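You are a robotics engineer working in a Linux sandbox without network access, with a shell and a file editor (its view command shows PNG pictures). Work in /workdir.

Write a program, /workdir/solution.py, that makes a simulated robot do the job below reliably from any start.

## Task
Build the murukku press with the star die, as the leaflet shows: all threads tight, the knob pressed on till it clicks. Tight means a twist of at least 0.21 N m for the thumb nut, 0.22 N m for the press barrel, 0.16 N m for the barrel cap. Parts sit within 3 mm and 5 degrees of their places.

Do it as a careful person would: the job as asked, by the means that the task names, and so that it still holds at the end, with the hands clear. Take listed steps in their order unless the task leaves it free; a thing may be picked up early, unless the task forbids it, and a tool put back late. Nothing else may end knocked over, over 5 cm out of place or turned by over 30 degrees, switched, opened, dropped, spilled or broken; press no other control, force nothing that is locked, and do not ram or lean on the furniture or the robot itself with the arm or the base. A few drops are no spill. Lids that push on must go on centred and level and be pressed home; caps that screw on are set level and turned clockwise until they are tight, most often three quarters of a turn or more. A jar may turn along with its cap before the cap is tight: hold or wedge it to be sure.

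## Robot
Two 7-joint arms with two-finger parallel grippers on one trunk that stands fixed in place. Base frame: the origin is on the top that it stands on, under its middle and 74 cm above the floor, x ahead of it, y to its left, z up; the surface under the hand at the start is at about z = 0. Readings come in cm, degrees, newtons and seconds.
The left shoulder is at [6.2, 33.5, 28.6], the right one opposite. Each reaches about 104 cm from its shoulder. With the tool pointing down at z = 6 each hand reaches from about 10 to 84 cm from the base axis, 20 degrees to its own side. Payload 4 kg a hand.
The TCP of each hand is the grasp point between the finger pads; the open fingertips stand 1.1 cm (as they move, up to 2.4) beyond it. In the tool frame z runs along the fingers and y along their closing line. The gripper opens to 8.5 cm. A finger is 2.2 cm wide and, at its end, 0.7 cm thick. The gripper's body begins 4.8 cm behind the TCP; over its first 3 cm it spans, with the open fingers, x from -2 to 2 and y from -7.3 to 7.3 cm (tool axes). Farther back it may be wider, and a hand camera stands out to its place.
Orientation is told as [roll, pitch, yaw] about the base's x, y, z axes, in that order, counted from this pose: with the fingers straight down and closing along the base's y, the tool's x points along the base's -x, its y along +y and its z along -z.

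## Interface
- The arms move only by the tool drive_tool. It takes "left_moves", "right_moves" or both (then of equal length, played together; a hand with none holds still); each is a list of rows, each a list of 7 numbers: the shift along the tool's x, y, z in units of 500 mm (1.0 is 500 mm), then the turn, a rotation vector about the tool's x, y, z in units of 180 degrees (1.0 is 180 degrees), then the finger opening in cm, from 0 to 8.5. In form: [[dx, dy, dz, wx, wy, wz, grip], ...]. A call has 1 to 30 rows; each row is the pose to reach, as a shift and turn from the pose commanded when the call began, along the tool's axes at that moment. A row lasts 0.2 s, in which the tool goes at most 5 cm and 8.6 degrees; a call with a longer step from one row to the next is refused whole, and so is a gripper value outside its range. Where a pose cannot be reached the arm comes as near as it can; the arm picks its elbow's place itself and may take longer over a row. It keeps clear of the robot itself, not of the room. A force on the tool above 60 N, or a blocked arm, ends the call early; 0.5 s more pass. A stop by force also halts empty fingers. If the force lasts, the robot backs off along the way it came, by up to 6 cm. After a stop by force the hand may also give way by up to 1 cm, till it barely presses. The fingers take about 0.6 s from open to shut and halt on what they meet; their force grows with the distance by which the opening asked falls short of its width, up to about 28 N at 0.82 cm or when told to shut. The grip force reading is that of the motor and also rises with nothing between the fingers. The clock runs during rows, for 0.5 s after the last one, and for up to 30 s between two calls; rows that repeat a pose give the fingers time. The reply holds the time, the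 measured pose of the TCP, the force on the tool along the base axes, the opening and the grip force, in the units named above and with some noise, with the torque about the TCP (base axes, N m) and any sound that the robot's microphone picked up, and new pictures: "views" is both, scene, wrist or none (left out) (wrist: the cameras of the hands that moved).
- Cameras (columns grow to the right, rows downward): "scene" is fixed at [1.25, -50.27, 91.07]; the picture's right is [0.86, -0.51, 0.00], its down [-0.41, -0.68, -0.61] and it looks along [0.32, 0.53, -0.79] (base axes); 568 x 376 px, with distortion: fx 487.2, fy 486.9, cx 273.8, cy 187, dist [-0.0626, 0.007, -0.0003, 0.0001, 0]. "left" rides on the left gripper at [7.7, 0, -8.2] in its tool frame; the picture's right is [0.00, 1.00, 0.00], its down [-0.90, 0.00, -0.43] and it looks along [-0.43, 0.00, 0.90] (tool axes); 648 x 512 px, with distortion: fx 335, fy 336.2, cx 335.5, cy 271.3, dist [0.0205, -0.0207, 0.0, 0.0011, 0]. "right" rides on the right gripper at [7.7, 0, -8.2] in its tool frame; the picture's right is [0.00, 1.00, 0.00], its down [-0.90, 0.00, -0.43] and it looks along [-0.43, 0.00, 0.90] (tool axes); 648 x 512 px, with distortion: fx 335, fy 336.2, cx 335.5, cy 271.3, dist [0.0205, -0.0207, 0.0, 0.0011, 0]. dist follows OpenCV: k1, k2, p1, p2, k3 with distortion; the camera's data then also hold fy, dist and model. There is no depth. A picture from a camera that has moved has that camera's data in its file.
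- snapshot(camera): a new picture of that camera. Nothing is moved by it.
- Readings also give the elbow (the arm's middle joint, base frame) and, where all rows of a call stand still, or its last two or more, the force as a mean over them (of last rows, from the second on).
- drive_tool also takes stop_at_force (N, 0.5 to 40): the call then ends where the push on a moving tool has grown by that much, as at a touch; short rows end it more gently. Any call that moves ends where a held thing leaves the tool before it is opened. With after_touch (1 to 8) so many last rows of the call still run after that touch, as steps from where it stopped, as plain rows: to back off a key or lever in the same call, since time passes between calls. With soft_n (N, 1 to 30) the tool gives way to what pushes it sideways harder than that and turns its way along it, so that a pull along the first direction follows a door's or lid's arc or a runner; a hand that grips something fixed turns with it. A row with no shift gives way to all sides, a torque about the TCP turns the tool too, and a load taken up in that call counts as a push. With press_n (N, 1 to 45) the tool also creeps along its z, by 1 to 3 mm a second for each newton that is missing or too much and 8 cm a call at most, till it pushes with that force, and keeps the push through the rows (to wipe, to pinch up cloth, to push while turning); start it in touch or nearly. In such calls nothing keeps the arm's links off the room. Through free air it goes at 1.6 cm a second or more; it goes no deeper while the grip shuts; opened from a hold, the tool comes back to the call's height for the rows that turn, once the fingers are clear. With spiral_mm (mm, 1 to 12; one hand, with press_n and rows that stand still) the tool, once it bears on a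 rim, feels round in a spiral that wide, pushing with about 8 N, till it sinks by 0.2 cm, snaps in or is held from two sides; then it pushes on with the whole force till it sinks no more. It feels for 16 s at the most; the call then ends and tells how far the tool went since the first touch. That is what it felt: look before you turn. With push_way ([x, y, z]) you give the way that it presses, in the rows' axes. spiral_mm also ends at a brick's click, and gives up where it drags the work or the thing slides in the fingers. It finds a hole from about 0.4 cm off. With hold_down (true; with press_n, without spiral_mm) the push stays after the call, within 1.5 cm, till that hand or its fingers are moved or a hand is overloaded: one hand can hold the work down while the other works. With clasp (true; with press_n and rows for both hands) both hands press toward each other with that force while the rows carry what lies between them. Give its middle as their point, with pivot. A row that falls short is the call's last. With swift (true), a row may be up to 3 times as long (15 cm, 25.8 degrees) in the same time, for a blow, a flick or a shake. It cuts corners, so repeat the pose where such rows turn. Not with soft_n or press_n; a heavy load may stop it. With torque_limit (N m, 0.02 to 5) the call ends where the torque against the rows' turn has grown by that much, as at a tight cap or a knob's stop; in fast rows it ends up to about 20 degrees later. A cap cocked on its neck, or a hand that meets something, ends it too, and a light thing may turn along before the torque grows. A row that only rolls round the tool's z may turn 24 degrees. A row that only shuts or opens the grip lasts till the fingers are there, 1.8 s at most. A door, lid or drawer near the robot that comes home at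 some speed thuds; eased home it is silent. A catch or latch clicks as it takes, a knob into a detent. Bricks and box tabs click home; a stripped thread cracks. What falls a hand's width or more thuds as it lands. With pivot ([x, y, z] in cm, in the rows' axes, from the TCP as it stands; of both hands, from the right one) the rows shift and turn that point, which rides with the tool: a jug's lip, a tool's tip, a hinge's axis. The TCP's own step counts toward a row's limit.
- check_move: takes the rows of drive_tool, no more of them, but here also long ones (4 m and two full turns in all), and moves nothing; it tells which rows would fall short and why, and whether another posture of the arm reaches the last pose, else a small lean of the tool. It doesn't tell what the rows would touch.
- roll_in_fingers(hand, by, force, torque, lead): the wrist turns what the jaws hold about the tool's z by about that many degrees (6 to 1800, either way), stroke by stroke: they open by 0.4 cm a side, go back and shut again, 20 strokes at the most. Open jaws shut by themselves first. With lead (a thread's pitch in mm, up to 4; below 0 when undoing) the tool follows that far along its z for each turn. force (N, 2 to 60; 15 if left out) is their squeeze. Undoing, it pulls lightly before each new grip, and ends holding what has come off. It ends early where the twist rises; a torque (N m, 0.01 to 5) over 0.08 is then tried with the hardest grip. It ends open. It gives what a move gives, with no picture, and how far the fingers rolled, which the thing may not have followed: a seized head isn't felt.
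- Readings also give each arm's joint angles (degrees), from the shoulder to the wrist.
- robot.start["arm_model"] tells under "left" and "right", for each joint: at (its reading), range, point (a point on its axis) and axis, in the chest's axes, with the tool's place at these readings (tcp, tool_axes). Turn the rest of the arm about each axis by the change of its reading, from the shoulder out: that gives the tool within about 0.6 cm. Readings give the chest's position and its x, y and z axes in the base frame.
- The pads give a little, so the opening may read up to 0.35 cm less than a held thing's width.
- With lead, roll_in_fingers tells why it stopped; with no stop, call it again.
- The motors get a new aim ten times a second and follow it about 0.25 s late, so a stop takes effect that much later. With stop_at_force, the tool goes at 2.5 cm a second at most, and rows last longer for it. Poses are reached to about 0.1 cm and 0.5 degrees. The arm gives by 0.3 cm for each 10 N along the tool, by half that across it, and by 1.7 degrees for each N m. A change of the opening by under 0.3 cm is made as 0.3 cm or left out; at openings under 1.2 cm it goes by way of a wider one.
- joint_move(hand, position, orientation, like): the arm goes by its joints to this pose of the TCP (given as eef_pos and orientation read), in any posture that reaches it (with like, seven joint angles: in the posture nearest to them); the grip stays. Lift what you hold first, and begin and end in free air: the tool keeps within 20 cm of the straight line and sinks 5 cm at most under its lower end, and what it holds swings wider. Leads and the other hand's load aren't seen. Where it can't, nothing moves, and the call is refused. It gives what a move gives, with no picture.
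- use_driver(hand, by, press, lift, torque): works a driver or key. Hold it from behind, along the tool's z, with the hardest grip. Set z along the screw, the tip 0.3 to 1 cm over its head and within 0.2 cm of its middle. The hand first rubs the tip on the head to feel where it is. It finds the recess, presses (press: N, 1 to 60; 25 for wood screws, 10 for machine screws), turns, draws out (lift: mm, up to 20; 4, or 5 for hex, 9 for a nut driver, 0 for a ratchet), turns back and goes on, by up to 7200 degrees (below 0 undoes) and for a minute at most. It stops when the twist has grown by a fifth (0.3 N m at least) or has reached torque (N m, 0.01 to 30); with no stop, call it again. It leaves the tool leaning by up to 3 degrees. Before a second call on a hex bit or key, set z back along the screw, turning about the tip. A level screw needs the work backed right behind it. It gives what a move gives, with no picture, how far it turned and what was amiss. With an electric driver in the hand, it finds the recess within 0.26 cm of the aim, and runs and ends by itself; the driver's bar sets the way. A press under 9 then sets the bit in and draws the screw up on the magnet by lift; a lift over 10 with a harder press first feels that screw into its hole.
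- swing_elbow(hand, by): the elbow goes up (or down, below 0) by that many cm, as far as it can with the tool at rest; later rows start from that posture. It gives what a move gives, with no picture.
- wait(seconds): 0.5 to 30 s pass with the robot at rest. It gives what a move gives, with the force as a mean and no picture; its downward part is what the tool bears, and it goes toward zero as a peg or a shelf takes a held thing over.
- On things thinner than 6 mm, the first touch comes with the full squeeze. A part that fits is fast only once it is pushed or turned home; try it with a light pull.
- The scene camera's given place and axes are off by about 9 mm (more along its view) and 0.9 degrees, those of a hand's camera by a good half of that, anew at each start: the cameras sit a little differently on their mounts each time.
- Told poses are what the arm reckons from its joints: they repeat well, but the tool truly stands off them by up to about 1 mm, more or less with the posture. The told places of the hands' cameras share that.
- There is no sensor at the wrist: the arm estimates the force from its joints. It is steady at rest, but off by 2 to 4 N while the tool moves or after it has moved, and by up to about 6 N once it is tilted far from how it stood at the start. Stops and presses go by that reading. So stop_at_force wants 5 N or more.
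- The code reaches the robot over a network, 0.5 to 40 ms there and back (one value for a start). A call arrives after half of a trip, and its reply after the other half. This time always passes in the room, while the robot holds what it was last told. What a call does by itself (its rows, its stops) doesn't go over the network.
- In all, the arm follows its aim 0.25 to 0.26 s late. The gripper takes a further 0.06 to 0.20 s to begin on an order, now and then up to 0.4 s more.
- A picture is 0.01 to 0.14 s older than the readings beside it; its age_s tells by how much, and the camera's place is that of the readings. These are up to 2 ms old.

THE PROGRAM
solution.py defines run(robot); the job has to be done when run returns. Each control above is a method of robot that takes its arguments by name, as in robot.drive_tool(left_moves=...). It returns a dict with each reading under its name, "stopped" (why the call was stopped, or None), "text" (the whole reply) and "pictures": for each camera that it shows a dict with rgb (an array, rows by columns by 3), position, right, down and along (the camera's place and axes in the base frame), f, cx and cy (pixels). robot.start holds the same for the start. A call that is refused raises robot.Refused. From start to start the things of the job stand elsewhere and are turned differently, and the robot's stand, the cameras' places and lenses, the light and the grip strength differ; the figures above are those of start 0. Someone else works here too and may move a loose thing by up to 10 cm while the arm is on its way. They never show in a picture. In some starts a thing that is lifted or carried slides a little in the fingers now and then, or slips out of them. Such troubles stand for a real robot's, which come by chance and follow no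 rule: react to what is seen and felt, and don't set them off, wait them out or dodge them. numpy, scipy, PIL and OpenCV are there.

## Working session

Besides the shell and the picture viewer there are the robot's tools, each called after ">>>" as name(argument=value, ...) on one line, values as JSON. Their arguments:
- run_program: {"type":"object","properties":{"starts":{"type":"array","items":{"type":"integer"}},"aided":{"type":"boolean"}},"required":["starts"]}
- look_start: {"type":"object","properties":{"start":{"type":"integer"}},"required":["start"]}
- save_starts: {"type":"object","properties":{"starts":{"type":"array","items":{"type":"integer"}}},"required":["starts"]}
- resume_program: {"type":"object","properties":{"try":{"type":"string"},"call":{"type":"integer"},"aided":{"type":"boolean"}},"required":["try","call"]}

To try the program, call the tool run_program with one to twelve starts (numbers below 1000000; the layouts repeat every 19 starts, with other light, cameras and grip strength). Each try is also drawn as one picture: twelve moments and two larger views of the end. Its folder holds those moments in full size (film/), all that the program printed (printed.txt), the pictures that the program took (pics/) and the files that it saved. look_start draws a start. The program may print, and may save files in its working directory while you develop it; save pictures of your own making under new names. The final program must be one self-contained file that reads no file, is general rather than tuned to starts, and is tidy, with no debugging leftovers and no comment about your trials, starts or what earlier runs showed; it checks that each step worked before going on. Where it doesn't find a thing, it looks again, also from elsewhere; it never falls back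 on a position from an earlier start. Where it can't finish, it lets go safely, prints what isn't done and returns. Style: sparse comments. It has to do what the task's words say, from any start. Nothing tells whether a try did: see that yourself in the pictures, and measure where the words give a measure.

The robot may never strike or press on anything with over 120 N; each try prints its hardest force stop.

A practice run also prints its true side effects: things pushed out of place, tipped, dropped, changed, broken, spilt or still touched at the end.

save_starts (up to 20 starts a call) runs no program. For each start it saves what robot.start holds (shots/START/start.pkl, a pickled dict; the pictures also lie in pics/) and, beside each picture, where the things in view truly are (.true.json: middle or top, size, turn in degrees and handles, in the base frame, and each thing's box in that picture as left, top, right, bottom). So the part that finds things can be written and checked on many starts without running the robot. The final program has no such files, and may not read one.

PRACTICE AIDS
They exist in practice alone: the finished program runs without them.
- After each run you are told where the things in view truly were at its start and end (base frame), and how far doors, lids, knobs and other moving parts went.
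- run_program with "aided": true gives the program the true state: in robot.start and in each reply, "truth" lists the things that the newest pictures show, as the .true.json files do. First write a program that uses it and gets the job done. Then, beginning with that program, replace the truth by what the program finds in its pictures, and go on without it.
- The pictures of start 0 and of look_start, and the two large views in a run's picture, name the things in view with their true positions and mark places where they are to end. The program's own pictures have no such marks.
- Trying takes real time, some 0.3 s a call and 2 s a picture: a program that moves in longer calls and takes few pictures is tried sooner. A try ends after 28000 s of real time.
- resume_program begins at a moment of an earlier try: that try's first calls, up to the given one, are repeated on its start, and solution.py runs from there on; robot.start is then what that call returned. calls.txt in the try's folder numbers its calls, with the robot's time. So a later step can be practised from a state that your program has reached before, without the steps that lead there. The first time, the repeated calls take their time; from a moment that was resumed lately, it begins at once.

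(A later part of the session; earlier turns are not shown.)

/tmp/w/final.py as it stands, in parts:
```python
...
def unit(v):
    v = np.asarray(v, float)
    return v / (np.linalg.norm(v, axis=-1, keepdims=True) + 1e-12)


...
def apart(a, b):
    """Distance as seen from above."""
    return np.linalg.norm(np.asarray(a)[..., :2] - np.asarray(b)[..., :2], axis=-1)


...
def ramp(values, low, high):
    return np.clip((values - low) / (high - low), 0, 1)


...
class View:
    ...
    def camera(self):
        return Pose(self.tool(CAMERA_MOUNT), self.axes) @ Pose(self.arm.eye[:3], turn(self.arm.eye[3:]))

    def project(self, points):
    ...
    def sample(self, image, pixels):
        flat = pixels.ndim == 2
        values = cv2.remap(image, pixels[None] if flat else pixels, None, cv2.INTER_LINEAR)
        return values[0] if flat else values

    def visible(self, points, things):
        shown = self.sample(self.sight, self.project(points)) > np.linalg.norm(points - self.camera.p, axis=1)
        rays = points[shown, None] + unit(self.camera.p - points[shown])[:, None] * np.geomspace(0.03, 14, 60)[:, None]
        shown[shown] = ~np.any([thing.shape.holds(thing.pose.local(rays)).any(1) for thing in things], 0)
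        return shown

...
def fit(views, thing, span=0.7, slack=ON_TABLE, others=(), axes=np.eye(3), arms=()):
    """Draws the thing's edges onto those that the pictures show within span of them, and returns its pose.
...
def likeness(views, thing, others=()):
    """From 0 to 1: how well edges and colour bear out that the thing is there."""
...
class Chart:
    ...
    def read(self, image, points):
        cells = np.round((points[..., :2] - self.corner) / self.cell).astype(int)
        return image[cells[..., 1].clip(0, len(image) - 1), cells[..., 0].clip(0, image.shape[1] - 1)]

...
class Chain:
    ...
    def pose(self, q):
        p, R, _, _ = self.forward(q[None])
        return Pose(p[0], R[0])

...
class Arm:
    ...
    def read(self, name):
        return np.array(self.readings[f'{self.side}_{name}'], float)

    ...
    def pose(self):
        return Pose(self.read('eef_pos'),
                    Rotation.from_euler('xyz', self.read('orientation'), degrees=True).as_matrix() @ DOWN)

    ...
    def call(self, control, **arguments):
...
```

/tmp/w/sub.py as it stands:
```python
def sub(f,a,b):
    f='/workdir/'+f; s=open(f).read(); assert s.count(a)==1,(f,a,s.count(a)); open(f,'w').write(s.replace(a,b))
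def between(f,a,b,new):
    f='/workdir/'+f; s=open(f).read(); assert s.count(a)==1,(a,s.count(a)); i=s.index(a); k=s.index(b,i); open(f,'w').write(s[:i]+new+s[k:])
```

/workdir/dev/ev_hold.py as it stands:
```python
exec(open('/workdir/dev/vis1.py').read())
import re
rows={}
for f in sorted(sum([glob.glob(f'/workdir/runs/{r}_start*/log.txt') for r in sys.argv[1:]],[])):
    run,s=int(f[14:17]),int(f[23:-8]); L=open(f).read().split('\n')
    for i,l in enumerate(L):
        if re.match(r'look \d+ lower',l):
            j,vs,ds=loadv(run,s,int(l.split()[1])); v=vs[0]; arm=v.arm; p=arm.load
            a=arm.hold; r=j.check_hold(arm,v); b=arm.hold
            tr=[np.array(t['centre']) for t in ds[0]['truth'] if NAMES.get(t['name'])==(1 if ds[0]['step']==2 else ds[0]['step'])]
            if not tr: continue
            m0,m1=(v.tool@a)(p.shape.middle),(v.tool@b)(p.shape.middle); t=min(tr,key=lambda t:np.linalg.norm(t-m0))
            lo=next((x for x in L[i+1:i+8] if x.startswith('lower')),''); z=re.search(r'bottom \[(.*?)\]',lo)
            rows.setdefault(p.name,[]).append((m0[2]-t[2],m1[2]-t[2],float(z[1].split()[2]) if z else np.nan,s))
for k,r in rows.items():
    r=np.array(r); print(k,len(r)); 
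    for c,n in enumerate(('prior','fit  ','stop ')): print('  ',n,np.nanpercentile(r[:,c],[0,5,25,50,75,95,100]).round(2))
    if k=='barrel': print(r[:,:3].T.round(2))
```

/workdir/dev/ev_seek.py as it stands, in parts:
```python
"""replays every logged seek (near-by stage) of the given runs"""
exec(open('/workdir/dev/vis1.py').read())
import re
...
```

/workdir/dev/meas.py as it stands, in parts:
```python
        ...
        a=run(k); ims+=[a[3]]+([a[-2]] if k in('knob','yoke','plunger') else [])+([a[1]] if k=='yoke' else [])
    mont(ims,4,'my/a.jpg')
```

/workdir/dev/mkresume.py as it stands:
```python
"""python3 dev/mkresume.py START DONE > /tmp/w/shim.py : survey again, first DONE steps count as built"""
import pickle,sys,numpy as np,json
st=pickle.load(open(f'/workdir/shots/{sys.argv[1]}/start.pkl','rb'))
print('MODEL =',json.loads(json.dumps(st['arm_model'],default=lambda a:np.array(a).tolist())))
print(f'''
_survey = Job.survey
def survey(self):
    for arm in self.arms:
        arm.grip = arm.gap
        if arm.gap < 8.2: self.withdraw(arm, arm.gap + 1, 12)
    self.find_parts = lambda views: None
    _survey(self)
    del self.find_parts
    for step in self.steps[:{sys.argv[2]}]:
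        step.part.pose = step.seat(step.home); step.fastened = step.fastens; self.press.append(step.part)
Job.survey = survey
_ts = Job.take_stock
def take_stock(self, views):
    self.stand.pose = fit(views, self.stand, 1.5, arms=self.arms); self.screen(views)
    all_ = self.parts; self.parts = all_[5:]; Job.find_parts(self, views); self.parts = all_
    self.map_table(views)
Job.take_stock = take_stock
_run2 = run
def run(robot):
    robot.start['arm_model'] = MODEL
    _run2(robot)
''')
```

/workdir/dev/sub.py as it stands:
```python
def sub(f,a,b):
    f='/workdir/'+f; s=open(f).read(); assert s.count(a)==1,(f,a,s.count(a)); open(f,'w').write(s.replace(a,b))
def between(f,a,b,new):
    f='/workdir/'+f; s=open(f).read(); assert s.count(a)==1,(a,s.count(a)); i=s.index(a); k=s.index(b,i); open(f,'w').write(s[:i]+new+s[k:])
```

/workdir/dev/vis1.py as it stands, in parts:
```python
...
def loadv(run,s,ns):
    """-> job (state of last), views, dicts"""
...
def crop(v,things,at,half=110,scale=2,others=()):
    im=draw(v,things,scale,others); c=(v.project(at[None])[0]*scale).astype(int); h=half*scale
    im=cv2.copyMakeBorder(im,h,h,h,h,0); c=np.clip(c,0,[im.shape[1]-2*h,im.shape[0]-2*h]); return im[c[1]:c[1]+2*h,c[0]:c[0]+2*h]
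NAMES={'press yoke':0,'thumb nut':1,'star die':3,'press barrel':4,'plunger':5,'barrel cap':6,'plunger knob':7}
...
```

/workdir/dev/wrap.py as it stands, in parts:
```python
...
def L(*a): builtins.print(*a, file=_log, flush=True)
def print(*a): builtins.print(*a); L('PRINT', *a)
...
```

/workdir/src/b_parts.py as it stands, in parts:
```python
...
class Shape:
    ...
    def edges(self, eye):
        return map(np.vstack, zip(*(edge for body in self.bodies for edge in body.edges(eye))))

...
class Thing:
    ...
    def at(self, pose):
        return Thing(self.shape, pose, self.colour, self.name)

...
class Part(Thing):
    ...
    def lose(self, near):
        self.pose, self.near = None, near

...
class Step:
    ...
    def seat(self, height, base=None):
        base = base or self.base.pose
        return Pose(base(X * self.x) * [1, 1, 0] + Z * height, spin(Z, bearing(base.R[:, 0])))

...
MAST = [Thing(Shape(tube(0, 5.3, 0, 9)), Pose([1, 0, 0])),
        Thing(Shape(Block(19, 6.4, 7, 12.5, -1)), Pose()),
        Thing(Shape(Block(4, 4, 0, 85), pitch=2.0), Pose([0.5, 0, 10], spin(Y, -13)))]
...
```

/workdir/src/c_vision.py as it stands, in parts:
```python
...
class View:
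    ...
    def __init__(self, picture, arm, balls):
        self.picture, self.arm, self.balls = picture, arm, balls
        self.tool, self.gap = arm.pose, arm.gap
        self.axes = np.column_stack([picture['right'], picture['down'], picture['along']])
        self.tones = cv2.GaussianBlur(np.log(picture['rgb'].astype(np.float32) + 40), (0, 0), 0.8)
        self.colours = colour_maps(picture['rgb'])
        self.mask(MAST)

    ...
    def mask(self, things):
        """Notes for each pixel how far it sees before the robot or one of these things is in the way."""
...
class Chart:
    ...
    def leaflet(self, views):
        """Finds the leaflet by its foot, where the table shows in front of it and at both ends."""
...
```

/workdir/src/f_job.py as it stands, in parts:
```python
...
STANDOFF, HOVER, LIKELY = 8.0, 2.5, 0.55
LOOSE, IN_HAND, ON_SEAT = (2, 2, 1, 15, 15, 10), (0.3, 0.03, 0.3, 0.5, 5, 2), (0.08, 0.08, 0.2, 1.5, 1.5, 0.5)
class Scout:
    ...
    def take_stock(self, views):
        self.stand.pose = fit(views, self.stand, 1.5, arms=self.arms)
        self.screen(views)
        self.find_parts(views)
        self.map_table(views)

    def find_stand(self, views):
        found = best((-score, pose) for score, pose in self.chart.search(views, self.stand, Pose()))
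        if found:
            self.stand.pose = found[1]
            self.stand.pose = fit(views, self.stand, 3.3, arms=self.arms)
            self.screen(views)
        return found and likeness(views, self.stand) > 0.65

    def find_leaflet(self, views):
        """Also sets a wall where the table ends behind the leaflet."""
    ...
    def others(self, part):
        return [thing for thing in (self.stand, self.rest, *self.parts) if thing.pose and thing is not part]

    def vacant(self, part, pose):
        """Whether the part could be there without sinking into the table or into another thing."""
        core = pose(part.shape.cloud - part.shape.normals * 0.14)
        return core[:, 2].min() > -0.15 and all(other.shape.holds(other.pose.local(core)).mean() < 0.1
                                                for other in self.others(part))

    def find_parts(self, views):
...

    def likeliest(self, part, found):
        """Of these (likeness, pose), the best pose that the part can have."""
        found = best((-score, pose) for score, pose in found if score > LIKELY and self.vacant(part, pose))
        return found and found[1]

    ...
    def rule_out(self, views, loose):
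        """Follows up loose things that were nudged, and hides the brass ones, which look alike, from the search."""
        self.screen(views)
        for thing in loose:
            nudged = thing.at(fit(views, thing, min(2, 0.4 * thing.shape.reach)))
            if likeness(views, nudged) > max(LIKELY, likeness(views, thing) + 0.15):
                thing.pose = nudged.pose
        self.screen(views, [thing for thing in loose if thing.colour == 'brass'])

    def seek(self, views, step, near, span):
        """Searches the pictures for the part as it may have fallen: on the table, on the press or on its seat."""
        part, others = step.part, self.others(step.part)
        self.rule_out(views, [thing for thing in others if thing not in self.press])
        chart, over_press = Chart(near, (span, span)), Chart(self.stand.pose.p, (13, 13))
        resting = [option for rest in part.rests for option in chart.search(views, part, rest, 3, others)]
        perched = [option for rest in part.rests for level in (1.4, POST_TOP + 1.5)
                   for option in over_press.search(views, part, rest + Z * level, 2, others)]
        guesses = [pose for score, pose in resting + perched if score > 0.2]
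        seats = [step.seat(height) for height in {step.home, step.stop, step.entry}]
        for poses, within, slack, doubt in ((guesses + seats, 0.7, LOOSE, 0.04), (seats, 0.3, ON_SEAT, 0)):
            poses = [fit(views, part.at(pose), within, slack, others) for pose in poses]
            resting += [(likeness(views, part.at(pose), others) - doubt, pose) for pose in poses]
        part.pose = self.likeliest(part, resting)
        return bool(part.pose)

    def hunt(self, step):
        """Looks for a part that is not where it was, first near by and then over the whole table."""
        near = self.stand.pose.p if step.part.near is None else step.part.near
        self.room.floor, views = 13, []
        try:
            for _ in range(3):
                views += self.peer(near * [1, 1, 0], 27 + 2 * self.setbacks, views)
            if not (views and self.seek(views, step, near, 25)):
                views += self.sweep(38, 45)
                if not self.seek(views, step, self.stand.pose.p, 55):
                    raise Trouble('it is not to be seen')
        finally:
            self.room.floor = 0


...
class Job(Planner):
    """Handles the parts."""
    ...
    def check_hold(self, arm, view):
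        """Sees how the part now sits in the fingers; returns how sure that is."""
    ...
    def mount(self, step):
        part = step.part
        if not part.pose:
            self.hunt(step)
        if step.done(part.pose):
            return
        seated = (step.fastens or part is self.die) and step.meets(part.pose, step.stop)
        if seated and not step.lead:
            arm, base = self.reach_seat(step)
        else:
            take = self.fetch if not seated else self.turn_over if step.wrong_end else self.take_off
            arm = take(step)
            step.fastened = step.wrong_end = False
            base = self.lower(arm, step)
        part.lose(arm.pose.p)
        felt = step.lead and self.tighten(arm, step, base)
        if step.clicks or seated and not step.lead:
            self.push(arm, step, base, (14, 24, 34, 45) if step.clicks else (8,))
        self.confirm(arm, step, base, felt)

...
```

```bash
cd /workdir; export OMP_NUM_THREADS=1 OPENBLAS_NUM_THREADS=1; cat > /tmp/w/e.py <<'EOF'
exec(open('/workdir/dev/sub.py').read())
sub('src/f_job.py', '''            if likeness(views, nudged) > max(LIKELY, likeness(views, thing) + 0.15):
''', '''            moved = apart(nudged.middle, thing.middle) > 0.6
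            if moved and likeness(views, nudged) > max(LIKELY, likeness(views, thing) + 0.15):
''')
EOF
python3 /tmp/w/e.py; grep -n "^look 4[2-9]" runs/021_start65/log.txt | cut -c1-60; cat > /tmp/w/t.py <<'EOF'
exec(open('/workdir/dev/vis1.py').read())
ims=[]
j,vs,ds=loadv(21,65,[42,43,44]); st=j.steps[5]; p=st.part; j.seek(vs,st,np.array([29,0,0.]),25); P=p.pose
def parts(v,th):
    f=v.edges(th,[],3); e=f[3]*ramp(np.abs(f[2]),2,.8)
    skin,n=th.pose(th.shape.cloud+th.shape.normals*.05),th.shape.normals@th.pose.R.T
    fa=(unit(v.camera.p-skin)*n).sum(1)**2*v.visible(skin,[th]); return round(e.sum()/(len(e)+4),2),round(f[3].mean(),2),[round(fa@v.sample(v.colours[c],v.project(skin))/(fa.sum()+1),2) for c in ('pale','warm','table')]
for n in (42,43,44,45,46):
    j,(v,),ds=loadv(21,65,n); q=j.parts[5]; q.pose=P; q.pose=fit([v],q,.45); print(n,parts(v,q),q.middle)
    ims.append(cv2.resize(crop(v,[q] if n!=42 else [],q.middle,half=200 if n>45 else 130 if n>44 else 80,scale=2),(400,400)))
cv2.imwrite('my/a.jpg',np.hstack([ims[0],ims[3],ims[4]]))
EOF
python3 /tmp/w/t.py | sed 's/np.float..//g; s/array//g'
```

```text
263:look 42 peer [([33.4, 14.1, 1.3], 99)]
265:look 43 peer [([33.4, 14.1, 1.3], 99)]
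267:look 44 peer [([33.4, 14.1, 1.3], 99)]
270:look 45 fetch [([33.4, 14.1, 1.3], 99)]
274:look 46 pick [([33.4, 14.1, 1.3], 99)]
283:look 47 hand_over [([35.9, 20.1, 8.0], 45)]
299:look 48 lower [([29.0, -9.9, 23.7], 0)]
307:look 49 confirm [([29.1, -10.0, 13.7], 0)]
42 ((0.54), (0.73), [(0.73), (0.74), (0.21)]) [33.64 14.3   1.28]
43 ((0.56), (0.76), [(0.8), (0.8), (0.12)]) [33.63 14.32  1.28]
44 ((0.62), (0.79), [(0.67), (0.67), (0.28)]) [33.66 14.36  1.28]
45 ((0.52), (0.74), [(0.84), (0.84), (0.11)]) [33.52 14.24  1.28]
46 ((0.45), (0.66), [(0.67), (0.7), (0.11)]) [33.39 14.07  1.27]
```

View /workdir/my/a.jpg

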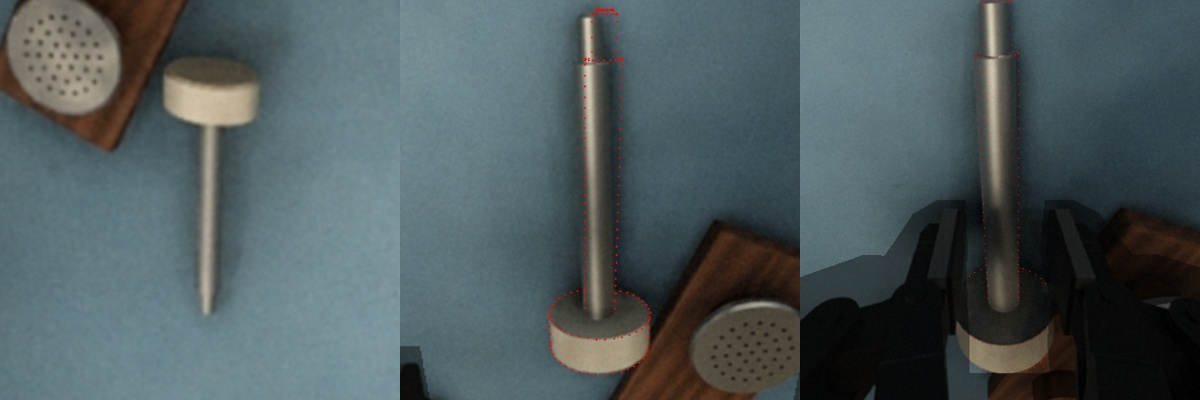

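```bash
cd /workdir; export OMP_NUM_THREADS=1 OPENBLAS_NUM_THREADS=1; cat > /tmp/w/e.py <<'EOF'
exec(open('/workdir/dev/sub.py').read())
sub('src/f_job.py', '''    def likeliest(self, part, found):''', '''    def likeliest(self, part, found, bar=LIKELY):''')
sub('src/f_job.py', "for score, pose in found if score > LIKELY and self.vacant(part, pose))", "for score, pose in found if score > bar and self.vacant(part, pose))")
sub('src/f_job.py', "    def seek(self, views, step, near, span):", "    def seek(self, views, step, near, span, bar=LIKELY):")
sub('src/f_job.py', "part.pose = self.likeliest(part, resting)", "part.pose = self.likeliest(part, resting, bar)")
sub('src/f_job.py', "self.seek(views, step, self.stand.pose.p, 55):", "self.seek(views, step, self.stand.pose.p, 55, 0.42):")
EOF
python3 /tmp/w/e.py; cat > dev/ev_chroma.py <<'EOF'
exec(open('/workdir/dev/vis1.py').read())
import re
from multiprocessing import Pool
KS=(1,1.5,2.2)
def one(f):
    run,s=int(f[14:17]),int(f[23:-8]); out=[]; L=open(f).read().split('\n')
    for i,l in enumerate(L):
        m=re.match(r'look (\d+) (fetch|pick|lower|confirm)',l)
        if not m or L[i+1].startswith('still_there False'): continue
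        j,(v,),(d,)=loadv(run,s,int(m[1])); arm=v.arm; st=j.steps[d['step']]; p=st.part; T=v.tones.copy(); hold=arm.hold
        tr=[(np.array(t['centre']),t['tilt']) for t in d['truth'] if NAMES.get(t['name'])==(1 if d['step']==2 else d['step'])]
        if not tr: continue
        row=[]
        for k in KS:
            mean=T.mean(2,keepdims=True); v.tones=np.ascontiguousarray(mean+k*(T-mean))
            if m[2]=='lower': arm.hold=hold; sc=j.check_hold(arm,v); P=v.tool@arm.hold
            elif m[2]=='confirm': P=fit([v],p.at(st.seat(st.home)),.25,ON_SEAT,j.press); sc=likeness([v],p.at(P),j.press)
            else: P=fit([v],p,.45,others=j.others(p)); sc=likeness([v],p.at(P),j.others(p))
            c=P(p.shape.middle); t,tilt=min(tr,key=lambda t:np.linalg.norm(t[0]-c)); row+=[apart(c,t),abs(c-t)[2],sc]
        out.append(((m[2] if m[2]!='pick' else 'fetch',p.name+('L' if 45<tilt<135 and p.name!='barrel' else '')),row))
    return out
with Pool(2) as P: R=sum(P.map(one,sorted(sum([glob.glob(f'/workdir/runs/{r}_start*/log.txt') for r in sys.argv[1:]],[])),1),[])
for key in sorted({k for k,_ in R}):
    r=np.array([x for k,x in R if k==key]); 
    print(f'{key[0][:4]} {key[1][-8:]:8} {len(r):3}',' | '.join(f'xy {np.sqrt((r[:,c]**2).mean()):.2f}/{r[:,c].max():.2f} z {np.sqrt((r[:,c+1]**2).mean()):.2f} s {np.median(r[:,c+2]):.2f}/{r[:,c+2].min():.2f}' for c in range(0,r.shape[1],3)))
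EOF
time python3 dev/ev_chroma.py 016 017 021
```

```text
conf barrel    45 xy 0.07/0.25 z 0.09 s 0.75/0.38 | xy 0.07/0.25 z 0.08 s 0.76/0.42 | xy 0.07/0.24 z 0.09 s 0.77/0.45
conf cap       29 xy 0.08/0.22 z 0.08 s 0.76/0.70 | xy 0.08/0.22 z 0.08 s 0.78/0.74 | xy 0.08/0.22 z 0.08 s 0.79/0.74
conf knob      29 xy 0.08/0.21 z 0.08 s 0.87/0.74 | xy 0.08/0.20 z 0.08 s 0.89/0.79 | xy 0.08/0.19 z 0.09 s 0.89/0.82
conf plunger   45 xy 0.09/0.19 z 0.08 s 0.74/0.41 | xy 0.09/0.19 z 0.08 s 0.78/0.41 | xy 0.09/0.19 z 0.08 s 0.79/0.41
conf star die  31 xy 0.08/0.14 z 0.07 s 0.80/0.66 | xy 0.08/0.15 z 0.07 s 0.81/0.70 | xy 0.08/0.15 z 0.07 s 0.82/0.71
conf humb nut  64 xy 0.07/0.21 z 0.06 s 0.76/0.63 | xy 0.07/0.20 z 0.06 s 0.78/0.64 | xy 0.07/0.20 z 0.06 s 0.79/0.63
conf yoke      32 xy 0.09/0.29 z 0.05 s 0.82/0.74 | xy 0.09/0.29 z 0.05 s 0.84/0.77 | xy 0.09/0.29 z 0.05 s 0.85/0.79
fetc barrel    68 xy 0.09/0.20 z 0.03 s 0.71/0.46 | xy 0.08/0.20 z 0.03 s 0.74/0.49 | xy 0.08/0.20 z 0.03 s 0.77/0.52
fetc cap      104 xy 0.09/0.26 z 0.02 s 0.80/0.43 | xy 0.09/0.25 z 0.02 s 0.82/0.45 | xy 0.09/0.25 z 0.02 s 0.83/0.46
fetc knob      62 xy 0.07/0.18 z 0.01 s 0.90/0.62 | xy 0.08/0.18 z 0.01 s 0.91/0.64 | xy 0.08/0.18 z 0.01 s 0.91/0.66
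fetc knobL      2 xy 0.07/0.08 z 0.00 s 0.81/0.77 | xy 0.08/0.08 z 0.00 s 0.79/0.73 | xy 0.08/0.08 z 0.00 s 0.80/0.74
fetc plunger   94 xy 0.08/0.17 z 0.01 s 0.85/0.71 | xy 0.08/0.17 z 0.01 s 0.86/0.75 | xy 0.08/0.17 z 0.01 s 0.89/0.78
fetc plungerL   2 xy 0.13/0.18 z 0.03 s 0.48/0.44 | xy 0.13/0.18 z 0.03 s 0.51/0.49 | xy 0.13/0.18 z 0.03 s 0.59/0.55
fetc star die  66 xy 0.08/0.19 z 0.04 s 0.76/0.59 | xy 0.07/0.18 z 0.04 s 0.76/0.60 | xy 0.07/0.18 z 0.04 s 0.77/0.61
fetc humb nut 139 xy 0.08/0.27 z 0.02 s 0.86/0.62 | xy 0.08/0.26 z 0.02 s 0.88/0.66 | xy 0.08/0.26 z 0.02 s 0.89/0.65
fetc yoke      79 xy 0.07/0.16 z 0.05 s 0.78/0.51 | xy 0.07/0.16 z 0.05 s 0.79/0.53 | xy 0.07/0.16 z 0.05 s 0.80/0.54
lowe barrel    47 xy 0.11/0.26 z 0.15 s 0.74/0.60 | xy 0.09/0.19 z 0.14 s 0.75/0.60 | xy 0.11/0.38 z 0.16 s 0.76/0.62
lowe cap       44 xy 0.06/0.14 z 0.06 s 0.78/0.67 | xy 0.07/0.14 z 0.06 s 0.80/0.70 | xy 0.07/0.14 z 0.06 s 0.81/0.74
lowe knob      29 xy 0.08/0.24 z 0.06 s 0.82/0.68 | xy 0.08/0.24 z 0.06 s 0.82/0.68 | xy 0.08/0.25 z 0.06 s 0.82/0.68
lowe plunger   46 xy 0.18/1.07 z 0.38 s 0.88/0.33 | xy 0.17/0.96 z 0.40 s 0.90/0.39 | xy 0.20/1.19 z 0.42 s 0.90/0.40
lowe star die  31 xy 0.09/0.20 z 0.07 s 0.85/0.72 | xy 0.09/0.20 z 0.06 s 0.85/0.72 | xy 0.09/0.19 z 0.06 s 0.87/0.70
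lowe humb nut  64 xy 0.08/0.21 z 0.08 s 0.88/0.62 | xy 0.08/0.21 z 0.08 s 0.89/0.65 | xy 0.09/0.22 z 0.08 s 0.91/0.65
lowe yoke      32 xy 0.08/0.20 z 0.07 s 0.80/0.68 | xy 0.08/0.20 z 0.07 s 0.83/0.72 | xy 0.08/0.20 z 0.07 s 0.84/0.73
real	6m14.895s
user	10m33.499s
sys	0m3.663s
```

```bash
cd /workdir; export OMP_NUM_THREADS=1 OPENBLAS_NUM_THREADS=1; grep -n "^hold plunger" runs/0{16,17,21}_start*/log.txt | awk '$NF<0.75' | cut -c1-140; n=$(grep -n "===== plunger" runs/021_start65/log.txt | head -1 | cut -d: -f1);  sed -n "$n,\$p" runs/021_start65/log.txt | grep -v " joint " | sed -n 7,14p | cut -c1-150
cat > /tmp/w/e.py <<'EOF'
exec(open('/workdir/dev/sub.py').read())
sub('src/c_vision.py', """        self.tones = cv2.GaussianBlur(np.log(picture['rgb'].astype(np.float32) + 40), (0, 0), 0.8)
""", """        tones = cv2.GaussianBlur(np.log(picture['rgb'].astype(np.float32) + 40), (0, 0), 0.8)
        self.tones = 1.7 * tones - 0.7 * tones.mean(2, keepdims=True)
""")
EOF
python3 /tmp/w/e.py; cat > dev/ev_survey2.py <<'EOF'
exec(open('/workdir/dev/vis1.py').read())
from multiprocessing import Pool
def one(f):
    run,s=int(f[14:17]),int(f[23:-8])
    L=[l.split() for l in open(f).read().split('\nsurvey')[0].split('\n') if l.startswith('look')]
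    j,vs,ds=loadv(run,s,[int(l[1]) for l in L])
    for t in (j.stand,j.leaflet,j.rest,*j.parts): t.pose=None
    for a in j.arms: a.eye=np.zeros(6)
    first=[v for v,l in zip(vs,L) if l[2]=='sweep']
    for v in vs: v.mask(MAST)
    a=j.find_stand(first); s0=likeness(first,j.stand); b=j.find_leaflet(first); s1=likeness(first,j.leaflet); j.take_stock(vs)
    T=[t for d in ds for t in d['truth']]; out=[]; sc=[]; er=[]
    for k,p in enumerate(j.parts+[j.rest]):
        tr=[np.array(t['centre']) for t in T if NAMES.get(t['name'],8 if t['name']=='die rest' else -1)==(1 if k==2 else k)]
        e=p.pose and min([apart(c,p.middle) for c in tr],default=9)
        if p.pose: sc.append(likeness(vs,p)); er.append(e)
        if e is None or e>.5: out.append((p.name,e))
    lf=next(np.array(t['centre']) for t in T if 'leaf' in t['name'])
    return f'{s}:{s0:.2f}/{s1:.2f}/L{apart(lf,j.leaflet.pose(X*19.3/2/np.cos(np.radians(61))*.97)):.1f}/{min(sc):.2f}/{max(er):.2f}'+(f' {a} {b} {out}' if out or not(a and b) else '')
with Pool(2) as P: print('  '.join(P.map(one,sorted(sum([glob.glob(f'/workdir/runs/{r}_start*/log.txt') for r in sys.argv[1:]],[])),1)))
EOF
time python3 dev/ev_survey2.py 016 017 021
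```

```text
runs/021_start65/log.txt:284:hold plunger [0.02 0.01 0.04] [0.  0.2 1.5] 0.73
still_there True [ 34.   -34.47   6.1 ] 0 0.8
  t949.6 r1170 r drive  [ 34.04 -34.45  10.68] [-0.2  0.  25.6] F [-1.5  1.1 -0.9] g 1.2 [  -2   17    1  133    0   30 -151]  
  t950.7 r1171 r drive  [ 33.98 -34.43  14.23] [-0.2  0.  25.7] F [-2.6  1.  -2.5] g 1.2 [  -2   12    1  130    0   38 -151]  
look 41 lower [([30.3, -12.2, 20.4], 20)]
PRINT plunger: it slipped from the fingers
  t964.6 r1192 r drive  [28.54  4.5  17.14] [ -0.5   0.  119.4] F [-2.6  0.3  0.4] g 2.19 [  55   26   -5  100    3   54 -122]  
  t966.3 r1193 r drive  [28.45  4.48 25.22] [ -0.5   0.  119.4] F [-1.5  0.7  0.4] g 2.19 [  55   20   -5   92    2   67 -122]  
  t967.6 r1195 r drive  [28.46  4.48 25.21] [ -0.5   0.  119.4] F [-1.4  0.9  0.4] g 8.52 [  55   20   -5   92    2   67 -122]  
Still running in the background as job /tmp/bash_jobs.1000/75f09ded4efb (pid 4903).
```

```bash
cd /workdir; tail -n 1 /tmp/bash_jobs.1000/75f09ded4efb/stdout; cat > /tmp/w/e.py <<'EOF'
exec(open('/workdir/dev/sub.py').read())
sub('src/f_job.py', """                part.lose(arm.pose.p)
                if arm.gap > 0.5:
""", """                part.lose(arm.pose.p)
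                arm.call('wait', seconds=1.5)
                if arm.gap > 0.3:
""")
EOF
python3 /tmp/w/e.py; python3 - <<'EOF'
s=open('/workdir/dev/mkresume.py').read()
s=s.replace("self.parts = all_[5:]; Job.find_parts(self, views); self.parts = all_","self.parts = all_[{sys.argv[2]}+1:]; Job.find_parts(self, views); self.parts = all_")
open('/workdir/dev/mkresume.py','w').write(s)
EOF
grep -n " 69[0-9]\.[0-9] s" runs/021_start57/calls.txt
```

```text
38:0.94/0.00/L0.3/0.68/0.19  39:0.91/0.00/L0.3/0.67/0.16  40:0.91/0.00/L0.2/0.65/0.13  42:0.95/0.00/L0.2/0.72/0.09  43:0.95/0.00/L0.3/0.71/0.09  44:0.94/0.00/L0.3/0.63/0.23  55:0.93/0.00/L0.4/0.71/0.10  56:0.87/0.00/L0.4/0.66/0.17  41:0.93/0.00/L0.2/0.69/0.20  45:0.94/0.00/L0.3/0.70/0.17  46:0.92/0.00/L0.3/0.71/0.11  47:0.92/0.00/L0.3/0.71/0.11  48:0.93/0.00/L0.3/0.72/0.17  49:0.92/0.00/L0.3/0.69/0.15  50:0.93/0.00/L0.2/0.71/0.08  51:0.92/0.00/L0.2/0.68/0.17  52:0.94/0.00/L0.0/0.68/0.20  53:0.91/0.00/L0.3/0.71/0.08  54:0.94/0.00/L0.3/0.70/0.07  55:0.92/0.00/L0.5/0.72/0.10  53:0.92/0.00/L0.3/0.72/0.07  57:0.94/0.00/L0.3/0.69/0.12  58:0.90/0.00/L0.2/0.66/0.13  59:0.90/0.00/L0.2/0.64/0.15  60:0.94/0.00/L0.1/0.66/0.10  61:0.93/0.00/L0.3/0.72/0.13  62:0.94/0.00/L0.2/0.72/0.05  63:0.93/0.00/L0.2/0.66/0.15  64:0.94/0.00/L0.3/0.71/0.14  65:0.92/0.00/L0.3/0.71/0.10  66:0.93/0.00/L0.3/0.70/0.07  67:0.90/0.00/L0.2/0.74/0.16
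163:163 690.8 s drive_tool
164:164 692.2 s drive_tool
165:165 693.9 s drive_tool
166:166 695.2 s drive_tool
167:167 697.9 s joint_move
168:168 698.9 s wait
169:169 698.9 s snapshot
```

>>> save_starts(starts=[57])

```text
shots/57: start.pkl, pics/000_scene.true.json, pics/000_right.true.json, pics/000_left.true.json
```

```bash
cd /workdir; ls; wc -l src/*.py; ls dev; ls tries 2>/dev/null | tail -20
```

```text
dev
my
pics
runs
shots
solution.py
src
src_v1
start0
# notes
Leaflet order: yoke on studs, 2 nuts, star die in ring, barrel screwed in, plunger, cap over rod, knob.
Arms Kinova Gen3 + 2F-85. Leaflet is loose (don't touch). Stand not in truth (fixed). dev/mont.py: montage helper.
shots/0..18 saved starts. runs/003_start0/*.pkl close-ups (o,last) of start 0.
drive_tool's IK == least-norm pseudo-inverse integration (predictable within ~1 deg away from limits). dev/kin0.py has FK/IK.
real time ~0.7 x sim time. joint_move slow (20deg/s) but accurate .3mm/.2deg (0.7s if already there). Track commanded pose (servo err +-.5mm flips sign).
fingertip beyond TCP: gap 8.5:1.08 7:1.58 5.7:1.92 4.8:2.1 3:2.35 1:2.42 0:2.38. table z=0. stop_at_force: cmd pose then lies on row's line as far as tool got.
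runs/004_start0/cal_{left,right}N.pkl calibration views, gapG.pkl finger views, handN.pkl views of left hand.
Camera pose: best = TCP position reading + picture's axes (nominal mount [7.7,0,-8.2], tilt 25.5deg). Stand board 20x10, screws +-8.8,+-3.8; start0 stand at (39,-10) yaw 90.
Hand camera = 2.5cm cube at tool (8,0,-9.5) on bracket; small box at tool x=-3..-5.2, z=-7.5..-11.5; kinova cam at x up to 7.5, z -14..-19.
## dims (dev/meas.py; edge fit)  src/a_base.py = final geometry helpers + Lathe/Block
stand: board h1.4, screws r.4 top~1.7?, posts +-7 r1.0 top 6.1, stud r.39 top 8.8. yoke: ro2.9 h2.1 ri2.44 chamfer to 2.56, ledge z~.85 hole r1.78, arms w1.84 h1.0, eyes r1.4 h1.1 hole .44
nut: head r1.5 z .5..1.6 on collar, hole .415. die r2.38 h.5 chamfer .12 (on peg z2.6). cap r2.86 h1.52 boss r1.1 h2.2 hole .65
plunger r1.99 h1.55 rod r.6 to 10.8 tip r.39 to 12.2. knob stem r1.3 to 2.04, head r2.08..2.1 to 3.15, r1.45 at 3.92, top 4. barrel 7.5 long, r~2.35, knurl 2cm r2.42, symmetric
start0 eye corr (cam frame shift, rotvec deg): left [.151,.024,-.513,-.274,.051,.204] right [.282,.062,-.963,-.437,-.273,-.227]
## mechanics (dev/script0.py = scripted test helper; run 005)
post top 6.2; yoke on posts: bottom 6.2. nut slides down to bottom z=8.05, then lead 1.25mm to 7.3 (6 turns). roll_in_fingers: 180deg strokes, 14deg/s net, orientation drifts 1deg/2turns.
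spiral reply: stopped='...it sank and bears again, or is held from two sides; the commanded pose is now the measured one'
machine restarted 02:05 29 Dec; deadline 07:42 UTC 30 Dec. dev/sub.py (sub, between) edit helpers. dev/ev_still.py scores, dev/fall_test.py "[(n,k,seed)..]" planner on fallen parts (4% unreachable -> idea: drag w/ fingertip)
done: glide, depth mask, rounded rims, push() for knob, undo jammed thread, still_there bar .4
run 015 (aided full, 38 39 40 41 45 46 47 48 53 54 55 56): 7 built; 38,39,40,55 cap never reports torque; 56 barrel dropped->floor, nut no torque

## ctx6
barrel looks symmetric (no cue, none on leaflet), yoke takes either end, but cap only bites on the true top -> plan: when cap meets no thread, undo cap/plunger/barrel, flip by hand-over, redo
done in src (ctx6): NoThread/go_back_to/turn_over/set_aside/unscrew, low_ways, inland map, felt confirm, flipped rival in still_there. dev/slips.py runs..; dev/barrel_look.py (looks, truth_of). plan_test now always does the flip (6 min)
run 016: aided 38..44,55,56 with the flip logic
run 016: 7/8 built, all 8 needed the flip; 55: barrel 'does not come tight' after flip
ctx7: check_hold widened; run 017 aided 41,45..55
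run 017 (aided 41,45..55): 11/12; 53 cap moved to (-0.5,-23) next to right column: no hand can get at it
dev/move_test.py '[(n,k,seed)..]' [full]: seed<100 moved, >=100 fallen; 1% of moved parts unreachable. dev/room.py room_of(run,s,n) rebuilds the surveyed room
tight planning mode (Room.tight), fits_in for spots
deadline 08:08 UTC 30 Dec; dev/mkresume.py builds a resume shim
resume 020 (016_55 stuck barrel): take_off+lower fallback works
run 021 (aided 53,57..67): 11/12; 57: die 'fingers missed it', then stood at z3.6 on peg, not graspable
die: deeper grip + on-edge rests; rule_out; chroma 1.7; last-stage bar .42. dev/ev_seek.py ev_survey2.py ev_chroma.py ev_hold.py take run ids
  193 src/a_base.py
  159 src/b_parts.py
  250 src/c_vision.py
  198 src/d_arm.py
  145 src/e_room.py
  740 src/f_job.py
 1685 total
barrel_look.py
base0.py
build.sh
ev_chroma.py
ev_flip.py
ev_hold.py
ev_seek.py
ev_spot.py
ev_still.py
ev_survey.py
ev_survey2.py
exp_path.py
exp_refuse.py
fall_test.py
kin0.py
meas.py
mkresume.py
mock.py
mont.py
move_test.py
nonuts.py
odd.py
plan_test.py
refine.py
rolls.py
room.py
script0.py
slips.py
sub.py
t.py
t_survey.py
vis0.py
vis1.py
wrap.py
```

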